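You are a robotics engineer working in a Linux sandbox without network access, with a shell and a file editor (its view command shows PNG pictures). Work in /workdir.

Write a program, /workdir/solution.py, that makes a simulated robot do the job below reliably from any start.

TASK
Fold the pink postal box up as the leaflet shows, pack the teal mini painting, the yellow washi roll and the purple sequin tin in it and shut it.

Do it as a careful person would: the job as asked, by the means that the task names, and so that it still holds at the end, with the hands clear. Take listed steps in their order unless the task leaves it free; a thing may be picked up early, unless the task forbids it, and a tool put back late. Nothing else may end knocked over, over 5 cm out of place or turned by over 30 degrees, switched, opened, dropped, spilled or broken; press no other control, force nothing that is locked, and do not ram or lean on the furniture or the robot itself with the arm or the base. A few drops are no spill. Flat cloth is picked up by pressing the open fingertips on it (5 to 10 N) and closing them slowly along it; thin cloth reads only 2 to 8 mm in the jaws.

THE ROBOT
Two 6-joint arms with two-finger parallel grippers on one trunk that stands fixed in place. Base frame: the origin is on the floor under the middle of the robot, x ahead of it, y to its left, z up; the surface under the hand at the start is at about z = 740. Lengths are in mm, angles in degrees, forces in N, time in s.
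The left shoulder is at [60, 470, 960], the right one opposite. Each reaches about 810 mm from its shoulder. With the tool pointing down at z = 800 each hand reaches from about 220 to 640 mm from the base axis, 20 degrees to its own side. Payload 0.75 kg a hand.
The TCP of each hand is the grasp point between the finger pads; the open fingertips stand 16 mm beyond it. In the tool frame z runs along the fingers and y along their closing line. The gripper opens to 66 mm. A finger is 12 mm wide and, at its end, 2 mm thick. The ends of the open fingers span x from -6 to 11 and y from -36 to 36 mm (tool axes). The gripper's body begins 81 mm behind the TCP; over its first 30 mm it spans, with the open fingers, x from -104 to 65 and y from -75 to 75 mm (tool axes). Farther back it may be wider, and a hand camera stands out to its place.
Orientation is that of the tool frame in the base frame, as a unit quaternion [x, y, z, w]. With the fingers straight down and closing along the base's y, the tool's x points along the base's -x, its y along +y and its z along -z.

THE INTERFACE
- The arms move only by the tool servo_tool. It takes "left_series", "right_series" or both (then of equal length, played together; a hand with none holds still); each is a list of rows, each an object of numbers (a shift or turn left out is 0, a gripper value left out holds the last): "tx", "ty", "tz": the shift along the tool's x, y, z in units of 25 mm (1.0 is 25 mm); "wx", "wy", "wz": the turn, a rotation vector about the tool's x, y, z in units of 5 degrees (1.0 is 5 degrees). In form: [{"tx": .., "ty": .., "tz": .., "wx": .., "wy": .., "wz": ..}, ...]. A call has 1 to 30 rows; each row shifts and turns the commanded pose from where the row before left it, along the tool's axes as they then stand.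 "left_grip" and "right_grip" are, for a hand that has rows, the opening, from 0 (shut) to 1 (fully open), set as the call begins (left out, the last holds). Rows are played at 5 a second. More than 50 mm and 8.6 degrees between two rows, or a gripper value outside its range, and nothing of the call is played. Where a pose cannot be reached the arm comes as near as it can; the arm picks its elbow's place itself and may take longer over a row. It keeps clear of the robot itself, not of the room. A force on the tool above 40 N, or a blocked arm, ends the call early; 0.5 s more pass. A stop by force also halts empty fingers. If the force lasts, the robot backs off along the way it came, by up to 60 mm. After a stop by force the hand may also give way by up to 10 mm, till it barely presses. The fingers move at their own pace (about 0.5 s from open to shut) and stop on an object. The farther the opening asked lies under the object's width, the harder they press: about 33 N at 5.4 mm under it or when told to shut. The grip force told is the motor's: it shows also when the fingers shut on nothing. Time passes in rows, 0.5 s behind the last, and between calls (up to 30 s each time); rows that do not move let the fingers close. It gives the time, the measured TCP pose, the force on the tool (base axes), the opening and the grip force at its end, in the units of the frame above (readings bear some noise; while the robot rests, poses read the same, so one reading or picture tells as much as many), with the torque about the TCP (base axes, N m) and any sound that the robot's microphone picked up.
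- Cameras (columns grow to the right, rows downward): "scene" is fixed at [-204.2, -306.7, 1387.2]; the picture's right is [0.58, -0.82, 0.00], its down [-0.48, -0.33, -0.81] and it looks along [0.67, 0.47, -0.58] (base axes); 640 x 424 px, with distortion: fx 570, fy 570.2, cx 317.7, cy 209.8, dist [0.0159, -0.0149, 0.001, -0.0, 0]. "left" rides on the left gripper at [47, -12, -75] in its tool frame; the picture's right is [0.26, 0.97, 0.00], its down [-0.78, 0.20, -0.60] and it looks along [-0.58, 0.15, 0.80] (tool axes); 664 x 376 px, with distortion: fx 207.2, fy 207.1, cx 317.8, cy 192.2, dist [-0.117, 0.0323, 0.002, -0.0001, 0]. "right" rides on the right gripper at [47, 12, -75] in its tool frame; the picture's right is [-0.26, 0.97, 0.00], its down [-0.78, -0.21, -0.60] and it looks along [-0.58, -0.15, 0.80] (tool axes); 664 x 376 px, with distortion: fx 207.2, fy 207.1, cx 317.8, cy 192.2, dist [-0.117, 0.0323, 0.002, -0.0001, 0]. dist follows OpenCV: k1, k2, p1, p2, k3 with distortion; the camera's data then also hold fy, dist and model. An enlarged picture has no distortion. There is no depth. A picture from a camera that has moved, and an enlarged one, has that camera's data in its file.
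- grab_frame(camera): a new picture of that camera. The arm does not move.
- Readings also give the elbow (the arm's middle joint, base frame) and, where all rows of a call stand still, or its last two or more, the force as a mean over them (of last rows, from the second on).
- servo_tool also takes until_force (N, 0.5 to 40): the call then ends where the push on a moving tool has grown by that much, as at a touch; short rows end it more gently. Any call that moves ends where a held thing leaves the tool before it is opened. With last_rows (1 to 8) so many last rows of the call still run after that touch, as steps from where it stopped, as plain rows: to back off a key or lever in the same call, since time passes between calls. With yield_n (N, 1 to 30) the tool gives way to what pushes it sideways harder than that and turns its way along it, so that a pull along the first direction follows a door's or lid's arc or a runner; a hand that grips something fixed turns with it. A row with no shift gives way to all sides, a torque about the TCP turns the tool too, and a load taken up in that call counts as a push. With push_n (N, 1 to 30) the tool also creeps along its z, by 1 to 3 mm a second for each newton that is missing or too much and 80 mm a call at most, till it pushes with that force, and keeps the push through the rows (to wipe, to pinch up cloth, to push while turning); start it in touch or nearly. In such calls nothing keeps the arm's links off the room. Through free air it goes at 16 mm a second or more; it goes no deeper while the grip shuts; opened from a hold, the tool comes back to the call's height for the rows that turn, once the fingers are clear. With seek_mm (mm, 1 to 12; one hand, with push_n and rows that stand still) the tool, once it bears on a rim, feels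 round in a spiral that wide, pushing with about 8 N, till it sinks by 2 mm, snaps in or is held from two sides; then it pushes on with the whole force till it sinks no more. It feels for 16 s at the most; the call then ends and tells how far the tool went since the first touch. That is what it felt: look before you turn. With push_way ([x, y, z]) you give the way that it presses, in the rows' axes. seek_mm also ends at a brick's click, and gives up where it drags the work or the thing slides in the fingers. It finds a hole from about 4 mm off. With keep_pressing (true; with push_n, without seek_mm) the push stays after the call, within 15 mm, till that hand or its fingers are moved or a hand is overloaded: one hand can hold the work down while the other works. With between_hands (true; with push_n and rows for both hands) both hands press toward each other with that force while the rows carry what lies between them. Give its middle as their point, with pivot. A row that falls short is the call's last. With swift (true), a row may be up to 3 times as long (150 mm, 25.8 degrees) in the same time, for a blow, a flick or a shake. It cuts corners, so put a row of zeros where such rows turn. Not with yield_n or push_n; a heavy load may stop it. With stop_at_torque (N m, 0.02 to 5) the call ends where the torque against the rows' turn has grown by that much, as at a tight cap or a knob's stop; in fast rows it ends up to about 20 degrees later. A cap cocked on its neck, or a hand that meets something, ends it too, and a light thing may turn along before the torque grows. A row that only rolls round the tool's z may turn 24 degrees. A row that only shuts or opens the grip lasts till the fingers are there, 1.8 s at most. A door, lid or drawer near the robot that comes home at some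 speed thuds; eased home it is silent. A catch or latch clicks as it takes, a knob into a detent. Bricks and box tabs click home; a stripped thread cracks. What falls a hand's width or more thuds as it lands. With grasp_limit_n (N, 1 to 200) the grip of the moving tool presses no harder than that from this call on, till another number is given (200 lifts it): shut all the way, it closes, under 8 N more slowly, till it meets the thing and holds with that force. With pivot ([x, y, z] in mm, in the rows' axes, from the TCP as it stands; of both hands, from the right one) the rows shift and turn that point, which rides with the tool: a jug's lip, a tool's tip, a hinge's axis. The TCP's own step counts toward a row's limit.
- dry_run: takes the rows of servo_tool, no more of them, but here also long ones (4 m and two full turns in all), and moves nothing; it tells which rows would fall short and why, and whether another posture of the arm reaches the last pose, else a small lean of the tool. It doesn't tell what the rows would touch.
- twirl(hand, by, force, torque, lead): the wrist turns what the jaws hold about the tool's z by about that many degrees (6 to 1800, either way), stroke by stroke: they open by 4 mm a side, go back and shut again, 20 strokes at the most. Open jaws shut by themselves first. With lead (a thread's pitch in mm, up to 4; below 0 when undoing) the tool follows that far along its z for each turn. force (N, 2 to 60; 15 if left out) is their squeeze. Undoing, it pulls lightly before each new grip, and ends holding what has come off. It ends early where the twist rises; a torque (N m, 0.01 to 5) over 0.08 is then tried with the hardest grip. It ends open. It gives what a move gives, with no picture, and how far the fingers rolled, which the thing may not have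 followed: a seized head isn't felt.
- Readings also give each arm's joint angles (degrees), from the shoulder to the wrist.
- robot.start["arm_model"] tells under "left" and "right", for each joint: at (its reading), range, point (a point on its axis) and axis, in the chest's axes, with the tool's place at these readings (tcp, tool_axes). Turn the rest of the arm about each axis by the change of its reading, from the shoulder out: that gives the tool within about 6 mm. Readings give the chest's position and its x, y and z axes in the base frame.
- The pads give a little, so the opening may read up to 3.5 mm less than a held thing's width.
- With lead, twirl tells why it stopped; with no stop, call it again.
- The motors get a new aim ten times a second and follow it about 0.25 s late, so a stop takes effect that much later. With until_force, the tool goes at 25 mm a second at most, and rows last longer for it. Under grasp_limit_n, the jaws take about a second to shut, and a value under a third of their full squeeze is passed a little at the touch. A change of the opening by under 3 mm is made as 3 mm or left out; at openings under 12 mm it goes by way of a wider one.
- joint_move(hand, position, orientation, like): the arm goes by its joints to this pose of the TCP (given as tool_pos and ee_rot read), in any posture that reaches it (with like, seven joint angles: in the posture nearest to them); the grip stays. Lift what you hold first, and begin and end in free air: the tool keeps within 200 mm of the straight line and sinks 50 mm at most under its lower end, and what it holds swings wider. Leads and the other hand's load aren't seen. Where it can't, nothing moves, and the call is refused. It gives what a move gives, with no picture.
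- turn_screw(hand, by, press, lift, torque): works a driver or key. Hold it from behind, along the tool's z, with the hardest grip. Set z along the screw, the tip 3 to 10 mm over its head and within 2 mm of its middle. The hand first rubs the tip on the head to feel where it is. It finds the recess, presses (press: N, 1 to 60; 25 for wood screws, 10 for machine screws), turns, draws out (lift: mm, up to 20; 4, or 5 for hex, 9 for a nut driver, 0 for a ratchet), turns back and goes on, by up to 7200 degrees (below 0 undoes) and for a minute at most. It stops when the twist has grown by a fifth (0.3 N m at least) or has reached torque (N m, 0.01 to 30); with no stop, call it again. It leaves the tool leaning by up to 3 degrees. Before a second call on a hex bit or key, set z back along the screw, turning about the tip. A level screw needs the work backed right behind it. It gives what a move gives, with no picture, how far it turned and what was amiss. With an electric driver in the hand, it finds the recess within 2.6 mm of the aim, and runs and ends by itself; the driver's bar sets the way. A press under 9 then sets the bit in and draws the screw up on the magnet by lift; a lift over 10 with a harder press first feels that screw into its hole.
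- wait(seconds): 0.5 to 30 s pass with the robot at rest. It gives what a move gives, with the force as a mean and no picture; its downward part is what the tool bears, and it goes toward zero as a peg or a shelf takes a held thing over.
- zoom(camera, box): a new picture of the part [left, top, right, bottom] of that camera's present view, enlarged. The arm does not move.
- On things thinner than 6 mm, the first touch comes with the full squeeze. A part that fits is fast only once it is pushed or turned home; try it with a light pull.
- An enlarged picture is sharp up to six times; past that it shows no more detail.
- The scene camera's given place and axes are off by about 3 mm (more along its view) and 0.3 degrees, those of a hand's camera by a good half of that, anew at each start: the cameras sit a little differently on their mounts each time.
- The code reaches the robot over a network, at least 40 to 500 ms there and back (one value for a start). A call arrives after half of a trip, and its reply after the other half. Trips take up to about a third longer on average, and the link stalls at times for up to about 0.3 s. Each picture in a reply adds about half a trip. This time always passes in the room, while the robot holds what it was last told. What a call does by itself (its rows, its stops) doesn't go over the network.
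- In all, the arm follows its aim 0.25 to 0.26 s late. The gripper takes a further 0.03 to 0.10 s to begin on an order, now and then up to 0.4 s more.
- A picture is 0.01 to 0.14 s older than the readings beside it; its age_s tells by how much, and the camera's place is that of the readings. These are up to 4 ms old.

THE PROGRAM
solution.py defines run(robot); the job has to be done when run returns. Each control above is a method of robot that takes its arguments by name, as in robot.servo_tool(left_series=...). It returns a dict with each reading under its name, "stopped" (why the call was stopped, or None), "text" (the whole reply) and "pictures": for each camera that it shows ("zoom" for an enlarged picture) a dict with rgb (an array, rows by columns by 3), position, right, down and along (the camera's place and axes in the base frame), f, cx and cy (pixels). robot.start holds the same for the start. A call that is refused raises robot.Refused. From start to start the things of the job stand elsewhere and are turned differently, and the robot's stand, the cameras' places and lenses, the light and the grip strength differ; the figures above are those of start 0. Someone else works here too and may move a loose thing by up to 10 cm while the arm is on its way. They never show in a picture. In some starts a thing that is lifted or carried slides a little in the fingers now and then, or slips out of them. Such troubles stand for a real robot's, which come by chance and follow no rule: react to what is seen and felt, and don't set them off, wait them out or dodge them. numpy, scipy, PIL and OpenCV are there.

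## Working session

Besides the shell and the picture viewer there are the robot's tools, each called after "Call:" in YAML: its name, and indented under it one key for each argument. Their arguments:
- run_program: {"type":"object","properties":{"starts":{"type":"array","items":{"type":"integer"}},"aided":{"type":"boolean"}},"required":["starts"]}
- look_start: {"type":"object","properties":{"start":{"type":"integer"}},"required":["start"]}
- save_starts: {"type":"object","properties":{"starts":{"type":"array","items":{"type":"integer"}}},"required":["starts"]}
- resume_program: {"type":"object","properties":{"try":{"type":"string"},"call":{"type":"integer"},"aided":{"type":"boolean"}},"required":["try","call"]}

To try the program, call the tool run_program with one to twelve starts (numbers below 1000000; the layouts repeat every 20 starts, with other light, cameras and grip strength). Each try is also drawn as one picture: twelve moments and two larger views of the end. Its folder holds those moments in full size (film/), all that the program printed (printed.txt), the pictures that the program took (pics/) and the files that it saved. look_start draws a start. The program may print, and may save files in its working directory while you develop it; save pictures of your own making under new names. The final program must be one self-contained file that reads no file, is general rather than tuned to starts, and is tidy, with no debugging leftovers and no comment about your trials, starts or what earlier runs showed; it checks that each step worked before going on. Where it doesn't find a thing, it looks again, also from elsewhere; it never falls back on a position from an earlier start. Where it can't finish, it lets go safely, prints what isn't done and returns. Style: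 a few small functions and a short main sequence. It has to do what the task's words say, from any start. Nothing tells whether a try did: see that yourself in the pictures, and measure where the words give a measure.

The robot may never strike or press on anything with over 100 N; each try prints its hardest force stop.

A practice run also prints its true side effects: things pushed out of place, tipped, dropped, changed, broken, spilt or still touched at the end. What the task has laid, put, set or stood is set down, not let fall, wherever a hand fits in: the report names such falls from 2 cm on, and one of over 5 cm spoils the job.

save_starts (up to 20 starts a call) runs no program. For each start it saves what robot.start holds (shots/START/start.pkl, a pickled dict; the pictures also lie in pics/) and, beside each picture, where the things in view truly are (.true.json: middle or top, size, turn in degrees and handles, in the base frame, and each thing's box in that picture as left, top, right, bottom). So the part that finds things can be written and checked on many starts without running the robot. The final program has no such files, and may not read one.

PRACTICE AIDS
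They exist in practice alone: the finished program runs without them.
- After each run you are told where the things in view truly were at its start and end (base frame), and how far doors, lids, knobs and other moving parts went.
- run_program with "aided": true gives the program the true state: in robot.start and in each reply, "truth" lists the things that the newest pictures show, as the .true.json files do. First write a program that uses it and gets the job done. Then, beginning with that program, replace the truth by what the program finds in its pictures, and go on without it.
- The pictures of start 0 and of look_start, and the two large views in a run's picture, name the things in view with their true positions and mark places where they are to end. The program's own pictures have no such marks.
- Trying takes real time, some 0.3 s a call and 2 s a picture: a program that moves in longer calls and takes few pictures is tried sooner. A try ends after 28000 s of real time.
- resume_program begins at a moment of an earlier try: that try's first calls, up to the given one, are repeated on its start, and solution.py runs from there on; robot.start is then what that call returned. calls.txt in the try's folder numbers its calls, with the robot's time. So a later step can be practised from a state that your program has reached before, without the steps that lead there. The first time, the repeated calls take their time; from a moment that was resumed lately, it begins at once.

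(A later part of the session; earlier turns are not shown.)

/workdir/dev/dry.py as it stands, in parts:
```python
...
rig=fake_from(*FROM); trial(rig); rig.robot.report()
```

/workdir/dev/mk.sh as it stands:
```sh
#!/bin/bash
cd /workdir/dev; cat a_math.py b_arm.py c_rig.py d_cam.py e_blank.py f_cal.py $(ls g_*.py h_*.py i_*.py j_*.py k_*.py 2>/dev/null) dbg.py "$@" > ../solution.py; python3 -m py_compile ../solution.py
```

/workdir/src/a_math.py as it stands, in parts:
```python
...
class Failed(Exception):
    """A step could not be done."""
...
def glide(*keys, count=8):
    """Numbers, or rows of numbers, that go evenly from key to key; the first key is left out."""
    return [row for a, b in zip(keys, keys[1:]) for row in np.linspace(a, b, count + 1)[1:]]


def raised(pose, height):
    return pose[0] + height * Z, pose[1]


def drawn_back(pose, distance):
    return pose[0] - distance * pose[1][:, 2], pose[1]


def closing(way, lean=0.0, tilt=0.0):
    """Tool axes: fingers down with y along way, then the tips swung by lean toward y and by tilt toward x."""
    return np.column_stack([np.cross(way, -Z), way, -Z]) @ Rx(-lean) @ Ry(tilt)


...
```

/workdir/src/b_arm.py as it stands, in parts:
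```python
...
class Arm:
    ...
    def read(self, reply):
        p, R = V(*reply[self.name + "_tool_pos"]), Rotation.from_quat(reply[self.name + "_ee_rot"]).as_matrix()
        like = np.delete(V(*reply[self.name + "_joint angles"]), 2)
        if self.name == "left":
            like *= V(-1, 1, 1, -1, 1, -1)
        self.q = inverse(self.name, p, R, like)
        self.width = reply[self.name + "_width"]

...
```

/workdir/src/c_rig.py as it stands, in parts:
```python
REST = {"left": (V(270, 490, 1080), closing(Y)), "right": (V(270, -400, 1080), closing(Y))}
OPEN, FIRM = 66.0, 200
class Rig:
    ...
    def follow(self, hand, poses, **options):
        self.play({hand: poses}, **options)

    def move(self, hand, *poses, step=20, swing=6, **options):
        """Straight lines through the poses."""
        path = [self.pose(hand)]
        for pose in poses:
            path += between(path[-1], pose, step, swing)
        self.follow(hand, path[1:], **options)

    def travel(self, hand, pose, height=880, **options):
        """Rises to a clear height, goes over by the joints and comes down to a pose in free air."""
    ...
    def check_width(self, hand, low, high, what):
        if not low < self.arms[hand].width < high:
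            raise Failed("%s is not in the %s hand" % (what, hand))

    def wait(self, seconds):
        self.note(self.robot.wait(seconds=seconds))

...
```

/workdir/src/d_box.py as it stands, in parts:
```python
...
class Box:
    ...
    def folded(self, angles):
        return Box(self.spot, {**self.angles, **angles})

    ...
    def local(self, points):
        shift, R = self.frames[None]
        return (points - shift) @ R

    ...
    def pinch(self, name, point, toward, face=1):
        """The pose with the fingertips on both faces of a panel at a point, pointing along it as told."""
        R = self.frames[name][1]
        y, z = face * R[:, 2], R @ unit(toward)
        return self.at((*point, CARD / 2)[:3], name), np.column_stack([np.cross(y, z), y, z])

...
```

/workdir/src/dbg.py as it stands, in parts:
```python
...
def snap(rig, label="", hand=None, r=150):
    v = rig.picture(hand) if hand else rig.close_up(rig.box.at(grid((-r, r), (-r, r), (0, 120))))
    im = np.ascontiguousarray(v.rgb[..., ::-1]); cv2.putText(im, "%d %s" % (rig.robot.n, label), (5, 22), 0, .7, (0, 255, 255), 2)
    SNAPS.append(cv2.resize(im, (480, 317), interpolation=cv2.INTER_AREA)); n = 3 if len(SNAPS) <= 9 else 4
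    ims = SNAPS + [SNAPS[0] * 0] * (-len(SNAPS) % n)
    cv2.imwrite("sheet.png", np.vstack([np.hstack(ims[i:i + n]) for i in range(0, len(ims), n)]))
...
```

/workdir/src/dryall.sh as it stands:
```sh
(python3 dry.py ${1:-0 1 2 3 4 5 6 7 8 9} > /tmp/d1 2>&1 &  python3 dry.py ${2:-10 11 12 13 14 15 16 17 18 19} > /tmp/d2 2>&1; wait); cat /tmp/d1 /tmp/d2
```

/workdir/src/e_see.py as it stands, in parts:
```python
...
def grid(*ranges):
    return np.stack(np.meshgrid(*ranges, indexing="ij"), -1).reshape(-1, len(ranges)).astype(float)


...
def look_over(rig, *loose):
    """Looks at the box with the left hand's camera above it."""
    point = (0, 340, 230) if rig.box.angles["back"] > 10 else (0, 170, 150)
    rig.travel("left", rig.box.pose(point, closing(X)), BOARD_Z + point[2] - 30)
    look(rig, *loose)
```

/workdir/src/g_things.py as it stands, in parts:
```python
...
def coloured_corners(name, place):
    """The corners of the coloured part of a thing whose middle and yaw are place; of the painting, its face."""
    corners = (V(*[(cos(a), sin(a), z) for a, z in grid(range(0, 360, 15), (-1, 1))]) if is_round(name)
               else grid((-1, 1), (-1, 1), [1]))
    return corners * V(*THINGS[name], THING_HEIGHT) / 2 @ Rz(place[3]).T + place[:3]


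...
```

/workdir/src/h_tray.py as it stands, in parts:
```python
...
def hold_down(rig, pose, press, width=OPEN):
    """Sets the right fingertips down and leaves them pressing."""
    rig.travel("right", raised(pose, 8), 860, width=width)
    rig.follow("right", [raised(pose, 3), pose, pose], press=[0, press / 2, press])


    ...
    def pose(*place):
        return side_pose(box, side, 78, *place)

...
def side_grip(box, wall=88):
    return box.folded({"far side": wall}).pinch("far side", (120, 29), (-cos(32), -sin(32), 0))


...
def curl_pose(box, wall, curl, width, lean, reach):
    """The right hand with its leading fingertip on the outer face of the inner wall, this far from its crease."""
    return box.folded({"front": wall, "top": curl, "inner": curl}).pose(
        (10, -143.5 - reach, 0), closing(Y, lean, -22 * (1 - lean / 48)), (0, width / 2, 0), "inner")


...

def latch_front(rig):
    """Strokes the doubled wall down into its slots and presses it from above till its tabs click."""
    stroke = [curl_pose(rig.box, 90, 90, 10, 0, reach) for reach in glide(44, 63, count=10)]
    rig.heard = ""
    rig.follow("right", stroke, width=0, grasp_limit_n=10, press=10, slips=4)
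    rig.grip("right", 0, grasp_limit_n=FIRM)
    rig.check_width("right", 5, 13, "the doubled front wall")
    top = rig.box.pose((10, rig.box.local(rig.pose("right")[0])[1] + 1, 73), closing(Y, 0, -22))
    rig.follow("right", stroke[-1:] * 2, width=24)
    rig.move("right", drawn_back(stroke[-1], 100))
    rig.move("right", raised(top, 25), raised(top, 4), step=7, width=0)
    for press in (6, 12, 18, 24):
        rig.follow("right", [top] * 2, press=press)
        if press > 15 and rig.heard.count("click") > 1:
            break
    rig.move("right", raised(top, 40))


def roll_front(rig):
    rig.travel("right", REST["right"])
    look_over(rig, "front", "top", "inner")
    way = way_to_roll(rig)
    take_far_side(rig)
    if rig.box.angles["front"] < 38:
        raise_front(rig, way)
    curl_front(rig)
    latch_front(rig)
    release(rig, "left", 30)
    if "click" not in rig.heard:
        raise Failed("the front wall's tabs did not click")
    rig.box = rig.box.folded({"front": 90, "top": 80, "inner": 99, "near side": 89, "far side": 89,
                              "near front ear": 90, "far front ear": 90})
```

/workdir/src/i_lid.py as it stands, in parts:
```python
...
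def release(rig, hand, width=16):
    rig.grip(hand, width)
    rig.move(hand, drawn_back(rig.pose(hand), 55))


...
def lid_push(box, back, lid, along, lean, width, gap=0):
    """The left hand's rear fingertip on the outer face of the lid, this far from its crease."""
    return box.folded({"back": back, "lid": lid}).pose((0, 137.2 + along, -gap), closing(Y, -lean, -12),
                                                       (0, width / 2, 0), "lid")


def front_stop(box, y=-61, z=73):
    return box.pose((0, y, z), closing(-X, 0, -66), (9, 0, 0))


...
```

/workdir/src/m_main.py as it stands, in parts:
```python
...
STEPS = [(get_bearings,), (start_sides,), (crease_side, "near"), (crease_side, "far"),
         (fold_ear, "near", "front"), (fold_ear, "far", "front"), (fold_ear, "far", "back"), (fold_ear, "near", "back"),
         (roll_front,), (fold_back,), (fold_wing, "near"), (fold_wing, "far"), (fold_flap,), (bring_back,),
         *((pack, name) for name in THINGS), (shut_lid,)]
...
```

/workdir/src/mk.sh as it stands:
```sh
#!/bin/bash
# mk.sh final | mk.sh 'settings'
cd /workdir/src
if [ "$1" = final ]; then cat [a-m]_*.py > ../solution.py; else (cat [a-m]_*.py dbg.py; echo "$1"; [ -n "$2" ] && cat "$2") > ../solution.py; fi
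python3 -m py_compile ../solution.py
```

Call:
resume_program:
  try: "075_start8"
  call: 158
  aided: true

```text
start 8: the program ran to its end; ended at 1068 s after 319 calls; force stops 2, the hardest at 40 N; side effects: order box lid is still touched; order box roll is still touched; picture: runs/076_start8/film.png
truly, at the start (base frame, mm): pink postal box middle [405.0, 254.0, 749.0], turned 0.0 degrees; teal mini painting middle [356.0, -155.0, 756.0], turned -39.0 degrees; pink postal box inside top [405.0, 256.0, 751.0], turned 0.0 degrees; yellow washi roll middle [383.0, -64.0, 756.0], turned -38.0 degrees; purple sequin tin middle [522.0, -116.0, 756.0], turned -164.0 degrees; pink postal box left side middle [299.0, 254.0, 749.0], turned to -0.0 degrees (shut 90.0, open 0.0); parcel project board middle [390.0, 261.0, 744.0], turned -90.0 degrees; pink postal box left front ear middle [300.0, 161.0, 749.0], turned to -0.0 degrees (shut 90.0, open 0.0); pink postal box front wall middle [406.0, 153.0, 749.0], turned to -0.0 degrees (shut 90.0, open 0.0); pink postal box wall top middle [406.0, 114.0, 749.0], turned to 0.0 degrees (shut 90.0, open 0.0); pink postal box inner wall middle [407.0, 76.0, 749.0], turned to 0.0 degrees (shut 90.0, open 0.0); pink postal box left back ear middle [298.0, 346.0, 749.0], turned to 0.0 degrees (shut 90.0, open 0.0); pink postal box back wall middle [405.0, 356.0, 749.0], turned to -0.0 degrees (shut 90.0, open 0.0); pink postal box right side middle [512.0, 255.0, 749.0], turned to -0.0 degrees (shut 90.0, open 0.0); pink postal box right front ear middle [513.0, 163.0, 749.0], turned to -0.0 degrees (shut 90.0, open 0.0); pink postal box right back ear middle [511.0, 348.0, 749.0], turned to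 0.0 degrees (shut 90.0, open 0.0)
truly, at the end (base frame, mm): pink postal box middle [404.0, 219.0, 759.0], turned -3.0 degrees; teal mini painting middle [379.0, 192.0, 764.0], turned -92.0 degrees; yellow washi roll middle [394.0, 238.0, 771.0], turned -101.0 degrees; purple sequin tin middle [440.0, 194.0, 765.0], turned -125.0 degrees; pink postal box wall top middle [401.0, 146.0, 819.0], turned to 93.6 degrees (shut 90.0, open 0.0); pink postal box lid flap middle [403.0, 187.0, 921.0], turned to 68.8 degrees (shut 90.0, open 0.0); pink postal box front wall middle [401.0, 148.0, 784.0], turned to 89.6 degrees (shut 90.0, open 0.0); pink postal box inner wall middle [401.0, 155.0, 785.0], turned to 85.8 degrees (shut 90.0, open 0.0); pink postal box lid middle [406.0, 256.0, 885.0], turned to 50.7 degrees (shut 90.0, open 0.0); pink postal box right lid wing middle [472.0, 232.0, 871.0], turned to 90.1 degrees (shut 90.0, open 0.0); pink postal box left lid wing middle [339.0, 238.0, 871.0], turned to 91.1 degrees (shut 90.0, open 0.0); pink postal box left side middle [333.0, 217.0, 794.0], turned to 90.7 degrees (shut 90.0, open 0.0); pink postal box right side middle [476.0, 210.0, 794.0], turned to 89.8 degrees (shut 90.0, open 0.0); pink postal box right back ear middle [450.0, 266.0, 802.0], turned to 105.8 degrees (shut 90.0, open 0.0); pink postal box left back ear middle [365.0, 275.0, 802.0], turned to 97.1 degrees (shut 90.0, open 0.0); parcel project board middle [391.0, 261.0, 744.0], turned -90.0 degrees
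truly, parts that move: pink postal box left side turns from 90 (shut) to 0 (open) degrees: -0 at the start, -0 to 147.1 on the way, 90.7 at the end; pink postal box left front ear turns from 90 (shut) to 0 (open) degrees: -0 at the start, -24.9 to 150 on the way, 89.6 at the end; pink postal box front wall turns from 90 (shut) to 0 (open) degrees: -0 at the start, -4.6 to 90.3 on the way, 89.6 at the end; pink postal box wall top turns from 90 (shut) to 0 (open) degrees: 0 at the start, -0.1 to 93.7 on the way, 93.6 at the end; pink postal box inner wall turns from 90 (shut) to 0 (open) degrees: 0 at the start, 0 to 107 on the way, 85.8 at the end; pink postal box left back ear turns from 90 (shut) to 0 (open) degrees: 0 at the start, -25.1 to 158.9 on the way, 97.1 at the end; pink postal box back wall turns from 90 (shut) to 0 (open) degrees: -0 at the start, -2.6 to 28.7 on the way, 13.9 at the end; pink postal box right side turns from 90 (shut) to 0 (open) degrees: -0 at the start, -0 to 142.3 on the way, 89.8 at the end
FAILED [185] step 8 roll_front:1069/latch_front:1049 the doubled front wall is not in the right hand
FAILED [339] step 14 teal mini painting pack:1341/carry:1286 the teal mini painting is not in the left hand
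FAILED [448] step 17 shut_lid:1201/push:1192 stopped in row 10 (left hand): the force on the tool passed its limit at 40 N (the readings are from after the
FAILED [474] step 17 shut_lid:1201/push:1192 stopped in row 12 (left hand): the force on the tool passed its limit at 40 N (the readings are from after the
steps 8:158 9:228 10:249 11:267 12:286 13:306 14:316 15:378 16:407 17:436 END call 477 real 1058 s
```

```bash
cd /workdir/runs && grep -v "look_over\|let_go" 076_start8/log.txt | awk '/^\[17[7-9]\]/,/^STEP 9/' | cut -c1-140 | sed 's/stopped in row/STOP/; s/(right hand): the held.*//'
```

```text
[177] curl_front:1038 R w65.9 f1,-4,8 e8,1,9 | efn=94 eff=90 F=90 T=70 I=14
[178] curl_front:1040 R w56.4 f-9,-15,7 e6,2,8 | T=78 I=26
[179] curl_front:1040 R w44.1 f-0,2,3 e6,2,9 | box=394,73,749,-1,0 Sn=89 T=85 I=40 STOP 3 
[180] curl_front:1040 L w1.9 f3,2,12 e-1,4,-2 R w43.9 f-8,-11,4 e3,1,5 | T=89
[181] curl_front:1040 R w34.0 f-9,-15,5 e1,2,3 | efn=90 T=93 I=56
[182] curl_front:1040 R w22.2 f-8,-14,4 e1,3,4 | I=69
[183] curl_front:1040 R w21.3 f-6,-13,5 e1,7,8 | 
[184] latch_front:1047 R w23.4 f2,6,24 e1,8,14 | 
[185] latch_front:1048 R w21.5 f-0,4,28 e1,8,14 | T=88 I=77
FAILED [185] step 8 roll_front:1069/latch_front:1049 the doubled front wall is not in the right hand
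[199] roll_front:1062 R w24.1 f-1,-1,2 | 
[203]   LOOK [394.7  70.3  -0.5] err [ 0.1 -0.2 -0. ] F=91(+1) T=49(-26) I=36(-68) efn=84(-5) eff=84(-6) ebf=90(+12)
[205] take_far_side:970 L w35.9 f-14,7,-0 | 
[206] take_far_side:970 L w35.9 f4,-3,5 | 
[207] take_far_side:971 L w35.9 f-14,9,5 | 
[208] take_far_side:972 L w1.7 f17,-9,0 | T=76
[209] curl_front:1035 L w1.7 f-8,2,11 | Sf=89
[210] curl_front:1036 R w65.9 f3,2,5 | 
[211] curl_front:1037 R w65.9 f-11,-16,6 e3,-4,1 | box=393,75,749,-1,0 I=102
[212] curl_front:1038 R w65.9 f2,1,5 | 
[213] curl_front:1040 R w56.8 f-10,-14,4 | 
[214] curl_front:1040 R w44.8 f-10,-15,3 | 
[215] curl_front:1040 R w32.9 f-10,-16,3 | 
[216] curl_front:1040 R w21.9 f-10,-18,2 | 
[217] curl_front:1040 R w18.8 f-10,-19,3 | 
[218] latch_front:1047 R w9.3 f-0,5,14 e-6,2,-3 | T=80 I=100 heard: click, click
[219] latch_front:1048 R w8.2 f3,12,15 e-6,2,-4 | 
[220] latch_front:1051 R w24.1 f-2,2,-5 e-4,-2,-3 | 
[221] latch_front:1052 R w24.1 f9,19,-4 | 
[222] latch_front:1053 R w0.0 f2,4,5 | 
[223] latch_front:1055 R w0.0 f-3,-4,14 | 
[224] latch_front:1055 R w0.0 f6,12,22 | I=98
[225] latch_front:1055 R w0.0 f4,10,27 | T=86 I=93
[226] latch_front:1058 R w0.0 f-0,-0,-8 e-0,-0,-3 | box=392,76,751,0,1
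[227] roll_front:1070 L w29.8 f1,-1,6 e-4,4,-11 | ebf=73
[228] roll_front:1070 L w29.8 f16,-8,-5 e0,-1,-5 | box=393,76,749,0,0 ebf=77
STEP 9 fold_back call 228 clock 540.0
```

```bash
cd /workdir/runs && grep -v "look_over\|let_go\|measure_thing\|aim_at" 076_start8/log.txt | awk '/^STEP 14/,/^FAILED \[448/' | cut -c1-150| sed 's/stopped in row/STOP/; s/(right hand): the held.*//'
```

```text
STEP 14 pack teal mini painting call 316 clock 744.6
[320]   LOOK [401.  221.2  -0.4] err [-0.3 -1.5 -0.1] B=10(+2) eff=84(-5)
[323]   THING teal mini painting [ 358.5 -155.8  751.   141.2] err [ 1.2  2.6 -5. ] 0
[325]   THING teal mini painting [ 358.2 -156.4  752.1  -38.7] err [ 1.   2.  -3.9] 0
[326] carry:1284 R w65.9 f2,3,6 | 
[327] carry:1285 R w49.0 f3,3,7 | 
[328] carry:1287 R w49.0 f-0,-3,5 | painting=278,-20,772,-69,0
[329] carry:1289 R w49.0 f2,4,5 e-0,-2,-4 | painting=277,-20,756,-69,0
[330] carry:1290 R w56.0 f4,8,-0 e-0,-1,-4 | 
[331] carry:1291 R w56.0 f1,-2,-8 e-0,-1,-5 | 
[332] pack:1346 R w56.0 f2,2,-8 | 
[335]   THING teal mini painting [279.9 -21.4 749.9 111.6] err [ 1.7  1.2 -6.1] 1
[337]   THING teal mini painting [280.6 -21.3 752.2 111.1] err [-0.6  0.2 -3.8] 0
[338] carry:1284 L w65.9 f3,-6,10 | painting=356,-5,756,-66,0
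[339] carry:1285 L w0.0 f-0,1,13 | 
FAILED [339] step 14 teal mini painting pack:1341/carry:1286 the teal mini painting is not in the left hand
[351]   LOOK [400.9 220.9  -0.4] err [-0.4 -1.7 -0.1] T=78(-5) B=9(+2) eff=84(-6)
[354]   THING teal mini painting [357.4  -5.9 751.9 113.9] err [ 0.3  1.5 -4.1] 0
[356]   THING teal mini painting [357.7  -6.4 752.  114. ] err [ 0.5  1.  -4. ] 0
[357] carry:1284 R w65.9 f-1,-1,4 | 
[358] carry:1285 R w49.2 f3,5,4 | 
[359] carry:1287 R w49.2 f2,3,5 | painting=279,-18,776,-66,0
[360] carry:1289 R w49.2 f2,4,5 e-1,-2,-4 | painting=278,-20,757,-66,0
[361] carry:1290 R w56.2 f-3,-6,0 e-1,-2,-4 | 
[362] carry:1291 R w56.2 f-2,-2,-8 e-0,-2,-4 | 
[363] pack:1346 R w56.2 f2,3,-7 | 
[366]   THING teal mini painting [280.8 -20.7 750.7 114.3] err [ 1.6  0.8 -5.3] 0
[368]   THING teal mini painting [280.4 -20.6 752.1 114.6] err [ 1.3  0.9 -3.9] 1
[369] carry:1284 L w65.9 f2,-6,3 | 
[370] carry:1285 L w49.2 f1,-2,12 | 
[371] carry:1287 L w49.2 f3,-3,5 | painting=379,228,775,-91,0
[372] carry:1289 L w49.2 f4,-3,6 e-2,1,-4 | painting=376,228,759,-91,0
[373] carry:1290 L w56.4 f1,-1,7 e-2,1,-4 | L=14
[374] carry:1291 L w56.2 f-4,2,-8 | 
[375] push_aside:1325 L w0.0 f2,-2,-7 | 
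[376] push_aside:1326 L w0.0 f12,-8,-7 e-1,-1,-3 | ebn=86 painting=377,205,759,-89,0
[377] is_packed:1316 L w65.9 f7,-4,2 e-2,-0,-6 | 
STEP 15 pack yellow washi roll call 378 clock 869.0
[382]   LOOK [400.9 220.4  -0.4] err [-0.4 -1.1 -0.1] T=78(-6) B=9(+1) eff=84(-6)
[385]   THING yellow washi roll [384.3 -65.2 757.   -6.3] err [0.2 1.2 1. ] 32
[387]   THING yellow washi roll [384.1 -65.4 755.7  45.5] err [-0.1  1.  -0.3] 84
[388] carry:1284 R w65.9 f2,3,5 | 
[389] carry:1285 R w40.9 f5,4,0 | 
[390] carry:1287 R w40.9 f3,3,4 | roll=299,-18,771,-67,0
[391] carry:1289 R w40.9 f3,4,9 | roll=298,-19,756,-67,0
[392] carry:1290 R w47.9 f4,8,-1 | 
[393] carry:1291 R w47.9 f1,1,-8 e-1,-1,-5 | 
[394] pack:1346 R w47.9 f2,3,-8 | 
[397]   THING yellow washi roll [300.1 -18.7 755.9   4.4] err [ 1.   1.8 -0.1] 71
[399]   THING yellow washi roll [300.3 -19.5 755.   41.5] err [ 1.2  1.  -1. ] -72
[400] carry:1284 L w65.9 f1,-3,4 | 
[401] carry:1285 L w40.7 f-6,11,4 e-1,1,-3 | 
[402] carry:1287 L w40.7 f4,-4,4 | roll=391,253,774,-98,1
[403] carry:1289 L w40.7 f2,-1,5 e-2,1,-4 | roll=390,253,759,-97,0
[404] carry:1290 L w48.1 f1,0,7 e-2,1,-4 | 
[405] carry:1291 L w47.7 f-4,1,-8 | 
[406] is_packed:1316 L w65.5 f2,-1,5 | 
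STEP 16 pack purple sequin tin call 407 clock 925.2
[411]   LOOK [400.7 220.3  -0.4] err [-0.5 -1.3 -0.2] T=77(-6) B=8(+1) eff=84(-5)
[414]   THING purple sequin tin [ 523.7 -117.7  755.6   -0. ] err [ 0.4  0.6 -0.4] -16
[416]   THING purple sequin tin [ 523.9 -117.4  754.4  131.5] err [ 0.7  0.8 -1.6] -64
[417] carry:1284 R w65.7 f5,3,5 | 
[418] carry:1285 R w37.0 f-3,-4,3 | 
[419] carry:1287 R w37.0 f2,2,5 | tin=278,-18,773,-164,1
[420] carry:1289 R w37.0 f2,4,5 | tin=277,-20,756,-164,0
[421] carry:1290 R w45.0 f1,1,-0 | 
[422] carry:1291 R w45.0 f-0,-1,-8 | 
[423] pack:1346 R w45.0 f2,2,-8 | 
[426]   THING purple sequin tin [279.7 -21.5 755.2  51.3] err [ 1.5  1.  -0.8] 35
[428]   THING purple sequin tin [280.4 -22.4 753.3  42.9] err [ 2.3  0.1 -2.7] 27
[429] carry:1284 L w65.5 f2,-3,5 | 
[430] carry:1285 L w38.0 f5,-13,10 | 
[431] carry:1287 L w38.0 f4,-4,5 | tin=438,225,774,-119,0
[432] carry:1289 L w38.0 f1,-1,6 e-2,1,-4 | tin=437,226,759,-119,0
[433] carry:1290 L w45.0 f-4,2,3 e-2,1,-4 | 
[434] carry:1291 L w45.0 f-3,3,-8 e-2,1,-5 | 
[435] is_packed:1316 L w65.9 f6,-4,3 e-0,-1,-6 | 
STEP 17 shut_lid call 436 clock 979.7
[440]   LOOK [400.6 220.   -0.4] err [-0.7 -1.4 -0.2] T=77(-7) B=8(+0) L=14(-0) fl=64(+0) eff=84(-5)
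[441] shut_lid:1196 R w60.0 f-10,-12,3 | 
[442] shut_lid:1196 R w60.0 f-11,-16,7 | 
[443] shut_lid:1196 R w60.0 f5,6,13 | 
[444] shut_lid:1197 L w0.0 f-8,-7,7 | 
[445] push:1192 L w0.0 f10,7,-7 | B=28 L=28
[446] push:1192 L w0.0 f8,2,-5 | B=58 L=52
[447] push:1192 L w65.7 f-2,0,-7 | 
[448] push:1192 L w65.7 f10,-3,5 e9,29,51 | box=402,222,761,-1,10 T=93 I=86 painting=378,202,767,-91,10 roll=392,248,775,-99,10 tin=439,216,769,-122,1
FAILED [448] step 17 shut_lid:1201/push:1192 STOP 10 (left hand): the force on the tool passed its limit at 40 N (the readings are from afte
```

View /workdir/runs/076_start8/sheet.png

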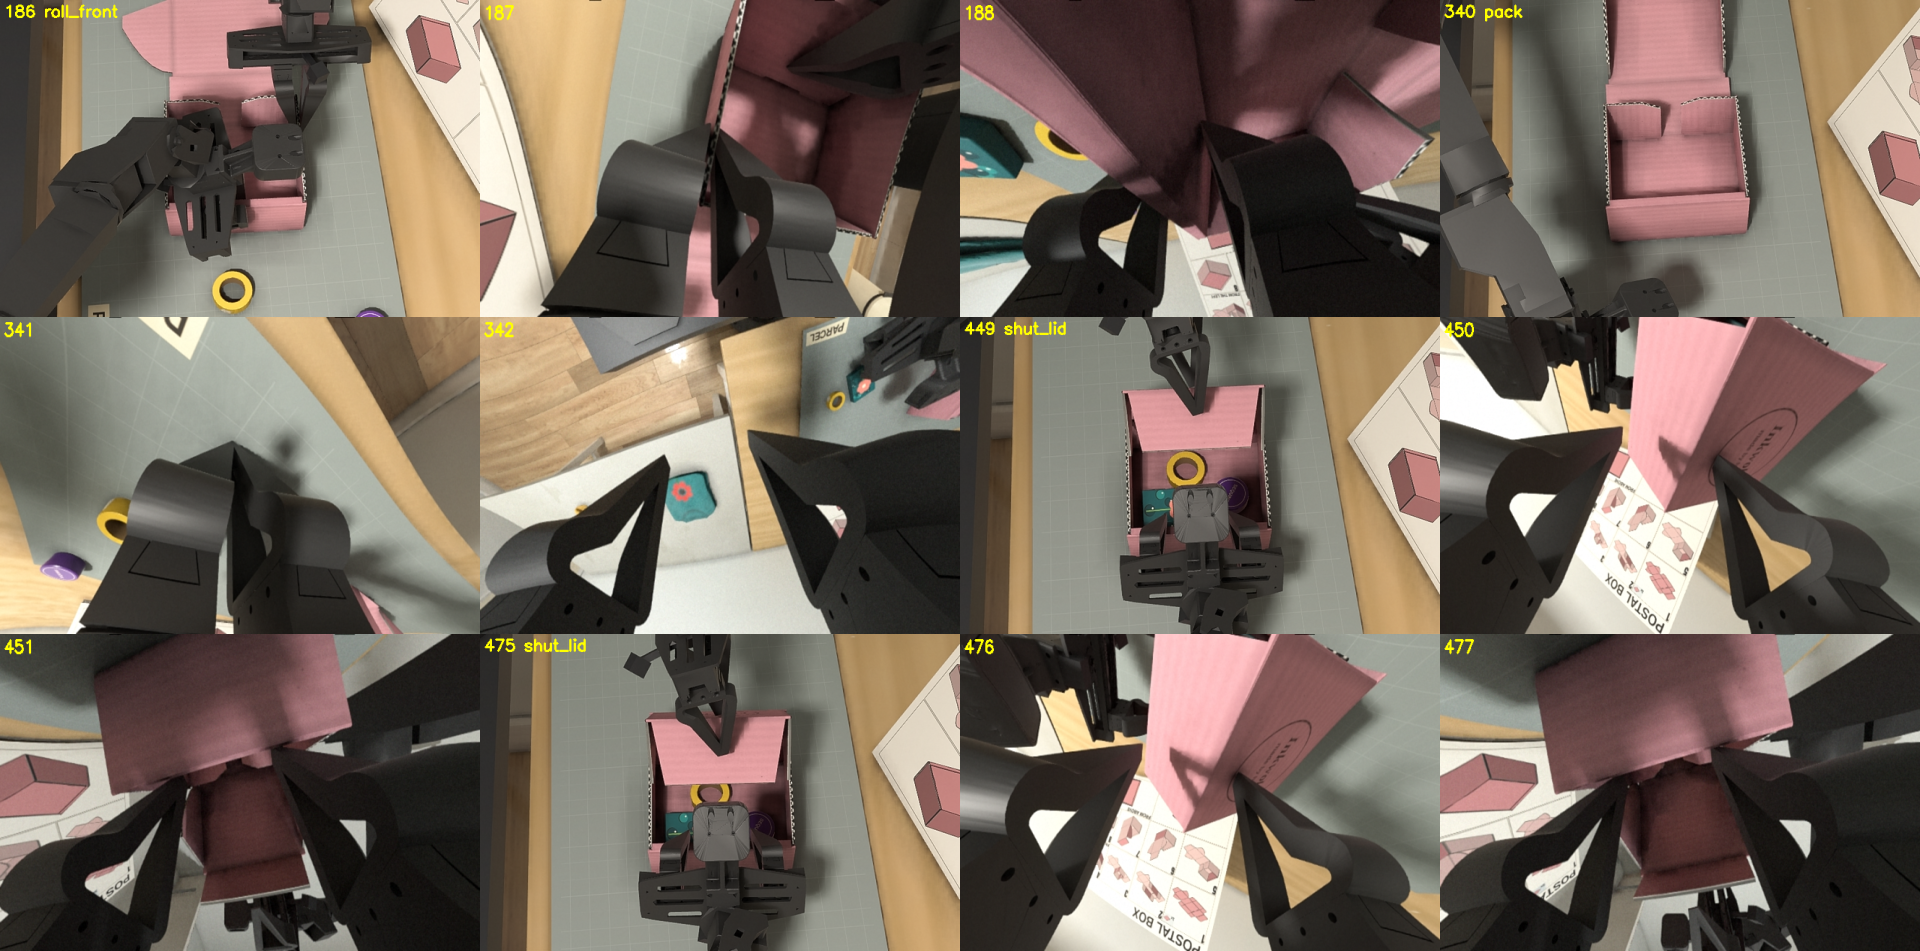

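```bash
cd /workdir/runs && cut -c1-200 068_start8/printed.txt | head -24; grep -E "fold_flap|fold_back" 076_start8/log.txt | grep -E "B=|L=" | cut -c1-130; awk '/^\[46[0-9]\]/,0' 076_start8/log.txt | grep -E "LOOK|push" | cut -c1-130
```

```text
[235] stop | 398 63 749 y-1 t0 | B=22? wn=89? wf=93 flap=70 [ -0.3 -62.6  71.4] [ 6.  3. 14.]
[238] (40, 0, 85, 60, 0, 12)[-2.8  1.4 -4.2] | 398 63 749 y-1 t0 | B=38? wn=89 wf=93 flap=70
[239] 40 | 398 63 749 y-1 t0 | B=38? wn=89 wf=93 flap=70
[240] (90, 0, 100, 60, 0, 0)[ 1.3  0.8 -0.5] | 398 63 749 y-1 t0 | B=86? Lid=6 wn=89 wf=93 flap=70
[241] (90, 2, 98, 60, 66)[ 1.2  2.  -4.5] | 398 63 749 y-1 t0 | B=87? Lid=6 wn=89 wf=93 flap=70
[242] up | 398 63 749 y-1 t0 | B=87? Lid=6 wn=89 wf=93 flap=70
[243] (90, 48, 93, 8, 66)[ 1.4  1.3 -0.8] | 398 63 749 y-1 t0 | B=90? Lid=48 wn=89 wf=93 flap=70
[244] 48 | 398 63 749 y-1 t0 | B=90? Lid=48 wn=89 wf=93 flap=70
[246] (89, 51, 85, 0, 60)[ 0.8  0.1 -1. ] | 398 64 749 y-1 t0 | B=90 Lid=50 wn=89 wf=93 flap=81
[247] (88, 54, 66, 0, 52)[-1.  -0.5 -4.5] | 398 64 749 y-1 t0 | B=85 Lid=63 wn=89 wf=93 flap=116
[249] (89, 71, 70, 0, 52)[-0.1  0.  -0.4] | 398 64 749 y-1 t0 | B=90 Lid=70 wn=89 wf=93 flap=109
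[250] 71 | 398 64 749 y-1 t0 | B=90? Lid=70 wn=89 wf=93 flap=108
[253] (90, 72, 70, 30, 66)[-1.1  2.2 -8.6] | 398 64 749 y-1 t0 | B=90? Lid=79 wn=89 wf=93 flap=99
[254] (90, 92, 85, 30, 66)[2.2 0.7 1. ] | 399 62 749 y-1 t0 | B=90? Lid=92 wn=89 wf=93 flap=88
[255] 92 | 399 62 749 y-1 t0 | B=90? Lid=92 wn=89 wf=93 flap=88
[256] off | 399 62 749 y-1 t0 | B=88? Lid=92 wn=89 wf=93 flap=88
[258] end | 399 62 749 y-1 t0 | B=88? Lid=92 wn=89 wf=93 flap=88
END call 259 real 74 s
[245] fold_back:1128 L w3.6 f-5,14,-1 e2,10,-7 R w8.9 f-7,-20,2 e5,-6,-0 | box=397,71,754,2,3 ebf=86 L=50 wn=3
[246] fold_back:1129 | box=397,71,750,2,1 I=96 B=70 L=27 wn=1
[247] fold_back:1130 L w1.9 f2,-3,6 e-4,0,-3 | box=393,74,750,1,0 B=34 L=8
[248] fold_back:1131 L w15.8 f0,-3,7 e-3,1,-3 | B=30 L=18
[294] fold_flap:1160 L w1.9 f-13,4,0 | box=392,76,750,1,0 B=12 L=16 fl=56
[295] fold_flap:1160 L w1.7 f-14,13,5 | B=-1 L=10 fl=135
[296] fold_flap:1160 L w1.7 f15,-8,-2 | B=10 L=16 fl=73
[297] fold_flap:1160 L w1.7 f-12,8,-3 | B=25 fl=64
[298] fold_flap:1161 L w15.8 f-10,7,-1 | B=21
[302] fold_flap:1163 R w30.4 f1,2,-8 | B=10
[466]   LOOK [403.2 216.2  -2.3] err [-0.3 -1.3 -0.1] T=76(-17) I=98(+12) B=14(+0) L=12(-0) fl=71(+2) eff=84(-5) ebf=88(-6)
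[471] push:1192 L w0.0 f10,6,-7 | B=31 L=22
[472] push:1192 L w0.0 f12,2,-5 | B=62 L=46
[473] push:1192 L w65.9 f-2,2,-8 | 
[474] push:1192 L w65.9 f9,-4,6 e9,16,40 | box=404,219,759,-3,9 L=51 painting=379,192,764,-92,9 roll=394,238,772,-101,9 tin=440,19
FAILED [474] step 17 shut_lid:1201/push:1192 stopped in row 12 (left hand): the force on the tool passed its limit at 40 N (the re
```

```bash
cd /workdir/src && tail -1 ../runs/076_start8/calls.txt && python3 - <<'E'
s=open('h_tray.py').read()
a=s.index("def latch_front("); b=s.index("def roll_front(")
s=s[:a]+'''def latch_front(rig):
    """Squeezes the doubled wall, so that its tabs ride to their slots, and pushes it down till they click."""
    def low(reach):
        return curl_pose(rig.box, 90, 90, 10, 0, reach)

    rig.heard = ""
    rig.follow("right", [low(reach) for reach in (47, 47, 53, 59, 61)], width=32, slips=3)
    rig.follow("right", [low(reach) for reach in (58, 56, 54, 53, 52, 52)], width=0, slips=3)
    if rig.arms["right"].width > 10:
        rig.follow("right", [low(reach) for reach in glide(52, 46)], slips=3)
    rig.check_width("right", 5, 13, "the doubled front wall")
    rig.follow("right", [low(reach) for reach in glide(52, 52, 63, count=5)], width=0, grasp_limit_n=10, press=np.arange(10), slips=3)
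    top = rig.box.pose((10, rig.box.local(rig.pose("right")[0])[1] + 1, 73), closing(Y, 0, -22))
    rig.follow("right", [low(58)] * 2, width=24, grasp_limit_n=FIRM)
    rig.move("right", drawn_back(low(58), 95))
    if rig.heard.count("click") < 2:
        rig.move("right", raised(top, 25), raised(top, 4), step=7, width=0)
        rig.follow("right", [top] * 10, press=glide(0, 22, count=10))
        rig.move("right", raised(top, 40))


'''+s[b:]
s=s.replace('''    release(rig, "left", 30)
    if "click"''','''    rig.follow("left", [raised(side_grip(rig.box), 2)])
    release(rig, "left", 24)
    if "click"''')
s=s.replace('pinch("far side", (120, 29)','pinch("far side", (122, 25)')
open('h_tray.py','w').write(s)
s=open('g_things.py').read()
s=s.replace("else grid((-1, 1), (-1, 1), [1]))","else grid((-0.97, 0.97), (-0.97, 0.97), [1]))")
open('g_things.py','w').write(s)
E
bash dryall.sh "8" "0" 2>&1 | tail; cat > x1.py <<'E'
def shut_lid(rig):
    def push(*keys, count=8):
        rig.follow("left", [lid_push(box, *key) for key in glide(*keys, count=count)], width=keys[-1][4], slips=2)
    look_over(rig, "back", "lid", "flap")
    box, back, lid = rig.box, rig.box.angles["back"], rig.box.angles["lid"]
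    hold_down(rig, front_stop(box), 8, 60)
    rig.travel("left", lid_push(box, back, lid, 135, 60, 0, 40), 960, width=0)
    push((back, lid, 135, 60, 0, 40), (back, lid, 95, 60, 0, 25), (max(back, 35), max(lid, 10), 70, 60, 0, 10), count=5)
    push((max(back, 35), max(lid, 10), 70, 60, 0, 10), (55, 10, 10, 60, 0, 0))
    push((55, 10, 10, 60, 0, 0), (91, 0, -6, 60, 0, 0)); snap(rig); rig.wait(5)
    push((91, 0, -6, 60, 0, 0), (91, 30, 10, 60, 0, 0), count=4)
    push((91, 30, 10, 60, 0, 0), (91, 40, 35, 50, 0, 0), count=4)
    push((91, 40, 35, 50, 0, 0), (91, 42, 60, 45, 0, 0), count=4)
    push((91, 42, 60, 45, 0, 0), (91, 44, 85, 45, 0, 0), count=4); snap(rig)
    push((91, 44, 85, 45, OPEN), (91, 44, 88, 45, OPEN), count=3)
    push((91, 44, 88, 45, OPEN), (90, 48, 93, 8, OPEN))
    push((90, 48, 93, 8, OPEN), (89, 51, 85, 0, 60), count=4)
    push((89, 51, 85, 0, 60), (88, 54, 66, 0, 52), count=5); snap(rig)
    push((88, 54, 66, 0, 52), (89, 71, 70, 0, 52))
    rig.move("right", front_stop(box, -66, 80), front_stop(box, -150, 100))
    push((89, 71, 70, 0, 52), (90, 72, 70, 30, OPEN))
    push((90, 72, 70, 30, OPEN), (90, 92, 85, 30, OPEN))
    rig.box = box.folded({"back": 89, "lid": 91, "flap": 89})
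    rig.travel("right", REST["right"])
    look_over(rig, "lid")
    if rig.box.angles["back"] + rig.box.angles["lid"] < 174:
        raise Failed("the lid is not down")
STEPS[17] = (shut_lid,)
E
./mk.sh 'TRIES=1; FROM=("076_start8",17); VERBOSE=True' x1.py
```

```text
477 1067.4 s grab_frame
8 [405. 254.   0.] ears [400. 254.] roll [395.  65.] Rt t0/0>280,-20 Lt t0/0>378,224 Ry t0/0>280,-20 Ly t0/0>390,251 Rp t0/0>280,-20 Lp t0/0>438,223
     fold_back:56 left jump -16; fold_wing:70 left deck -3 | t 828
0 [420. 243.   0.] ears [400. 243.] roll [420.  65.] Rt t0/0>285,60 Lt t0/0>378,224 Ly t0/0>390,251 Rp t0/0>285,-20 Lp t0/0>438,223
     fold_back:56 left jump -7; fold_wing:69 left j6 -6 | t 807
```

Call:
resume_program:
  try: "076_start8"
  call: 436
  aided: true

```text
start 8: the program ran to its end; ended at 1061 s after 38 calls; force stops 0; side effects: none; picture: runs/077_start8/film.png
truly, at the start (base frame, mm): pink postal box middle [405.0, 254.0, 749.0], turned 0.0 degrees; teal mini painting middle [356.0, -155.0, 756.0], turned -39.0 degrees; pink postal box inside top [405.0, 256.0, 751.0], turned 0.0 degrees; yellow washi roll middle [383.0, -64.0, 756.0], turned -38.0 degrees; purple sequin tin middle [522.0, -116.0, 756.0], turned -164.0 degrees; pink postal box left side middle [299.0, 254.0, 749.0], turned to -0.0 degrees (shut 90.0, open 0.0); parcel project board middle [390.0, 261.0, 744.0], turned -90.0 degrees; pink postal box left front ear middle [300.0, 161.0, 749.0], turned to -0.0 degrees (shut 90.0, open 0.0); pink postal box front wall middle [406.0, 153.0, 749.0], turned to -0.0 degrees (shut 90.0, open 0.0); pink postal box wall top middle [406.0, 114.0, 749.0], turned to 0.0 degrees (shut 90.0, open 0.0); pink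 postal box inner wall middle [407.0, 76.0, 749.0], turned to 0.0 degrees (shut 90.0, open 0.0); pink postal box left back ear middle [298.0, 346.0, 749.0], turned to 0.0 degrees (shut 90.0, open 0.0); pink postal box back wall middle [405.0, 356.0, 749.0], turned to -0.0 degrees (shut 90.0, open 0.0); pink postal box right side middle [512.0, 255.0, 749.0], turned to -0.0 degrees (shut 90.0, open 0.0); pink postal box right front ear middle [513.0, 163.0, 749.0], turned to -0.0 degrees (shut 90.0, open 0.0); pink postal box right back ear middle [511.0, 348.0, 749.0], turned to 0.0 degrees (shut 90.0, open 0.0)
truly, at the end (base frame, mm): pink postal box inside top [400.0, 226.0, 751.0], turned 0.0 degrees; pink postal box left back ear middle [359.0, 288.0, 784.0], turned to 90.1 degrees (shut 90.0, open 0.0); pink postal box back wall middle [400.0, 292.0, 785.0], turned to 88.3 degrees (shut 90.0, open 0.0); pink postal box lid middle [400.0, 232.0, 818.0], turned to 93.1 degrees (shut 90.0, open 0.0); pink postal box left lid wing middle [334.0, 229.0, 793.0], turned to 91.6 degrees (shut 90.0, open 0.0); pink postal box right back ear middle [442.0, 288.0, 785.0], turned to 90.0 degrees (shut 90.0, open 0.0); pink postal box left side middle [329.0, 225.0, 785.0], turned to 90.7 degrees (shut 90.0, open 0.0); parcel project board middle [390.0, 261.0, 744.0], turned -90.0 degrees; pink postal box right lid wing middle [467.0, 229.0, 793.0], turned to 91.2 degrees (shut 90.0, open 0.0)
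truly, parts that move: pink postal box left side turns from 90 (shut) to 0 (open) degrees: -0 at the start, -0 to 91.1 on the way, 90.7 at the end; pink postal box left front ear turns from 90 (shut) to 0 (open) degrees: -0 at the start, -0 to 94.9 on the way, 89.6 at the end; pink postal box front wall turns from 90 (shut) to 0 (open) degrees: -0 at the start, -0.1 to 90.4 on the way, 89.6 at the end; pink postal box wall top turns from 90 (shut) to 0 (open) degrees: 0 at the start, -0.1 to 93.7 on the way, 83.7 at the end; pink postal box inner wall turns from 90 (shut) to 0 (open) degrees: 0 at the start, 0 to 107 on the way, 95.6 at the end; pink postal box left back ear turns from 90 (shut) to 0 (open) degrees: 0 at the start, 0 to 90.2 on the way, 90.1 at the end; pink postal box back wall turns from 90 (shut) to 0 (open) degrees: -0 at the start, -1.3 to 90.4 on the way, 88.3 at the end; pink postal box right side turns from 90 (shut) to 0 (open) degrees: -0 at the start, -0 to 91.1 on the way, 89.8 at the end
STEP 17 shut_lid call 436 clock 979.8
[437] look_over:689 L w65.9 f-12,2,-3 | box=400,224,749,0,0 Sn=91 Sf=90 ebn=86 ebf=88 T=84 B=8 L=14 fl=64 wn=92 wf=91 painting=377,205,759,-90,0 roll=390,253,759,-97,0 tin=437,226,759,-119,0
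[440]   LOOK [400.5 220.   -0.4] err [-0.7 -1.4 -0.2] T=77(-7) B=8(+0) L=14(-0) fl=64(+0) eff=84(-5)
[441] shut_lid:1541 R w60.0 f-9,-11,3 | efn=90 F=90 I=96
[442] shut_lid:1541 R w60.0 f-11,-16,6 | eff=90
[443] shut_lid:1541 R w60.0 f2,2,14 | 
[444] shut_lid:1542 L w0.0 f-8,-5,7 | 
[445] push:1538 L w0.0 f9,6,-8 | B=25 L=27
[446] push:1538 L w0.0 f4,4,4 | ebn=88 B=53
[447] push:1538 L w0.0 f2,5,5 e0,4,-3 | ebn=90 ebf=90 B=90 L=23
[449] shut_lid:1545 | 
[450] push:1538 L w0.0 f11,7,-9 e2,5,-2 | L=30
[451] push:1538 L w0.0 f-3,3,-7 | L=44
[452] push:1538 L w0.0 f-2,3,-8 | 
[453] push:1538 L w0.0 f-2,4,-8 | L=47
[455] push:1538 L w65.7 f-2,3,-8 | 
[456] push:1538 L w65.7 f-9,9,-1 | L=50
[457] push:1538 L w59.9 f-11,10,-0 | L=53 fl=78
[458] push:1538 L w52.1 f10,-12,0 | B=85 L=62 fl=110
[460] push:1538 L w52.4 f-10,9,4 | B=90 L=71 fl=103
[461] shut_lid:1555 R w60.0 f12,12,-9 e1,-1,-6 | 
[462] push:1538 L w65.9 f12,-7,-3 | L=75 fl=101
[463] push:1538 L w65.9 f-10,8,8 | L=93 fl=87
[464] shut_lid:1559 R w60.0 f1,2,-8 | 
[465] shut_lid:1559 R w60.0 f3,3,-8 e1,-0,3 | 
[466] look_over:689 L w65.9 f-13,-4,-5 | 
[469]   LOOK [401.1 223.1  -0.1] err [ 0.1  0.7 -0.1] T=76(-8) L=93(+0) eff=84(-5)
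[470] let_go:1364 L w65.9 f-13,-5,-5 | 
[471] let_go:1364 L w65.9 f-0,-1,-8 | 
[472] let_go:1365 L w65.9 f10,3,7 | 
[473] let_go:1365 R w60.0 f10,2,8 | 
DONE
steps 17:436 END call 474 real 557 s
```

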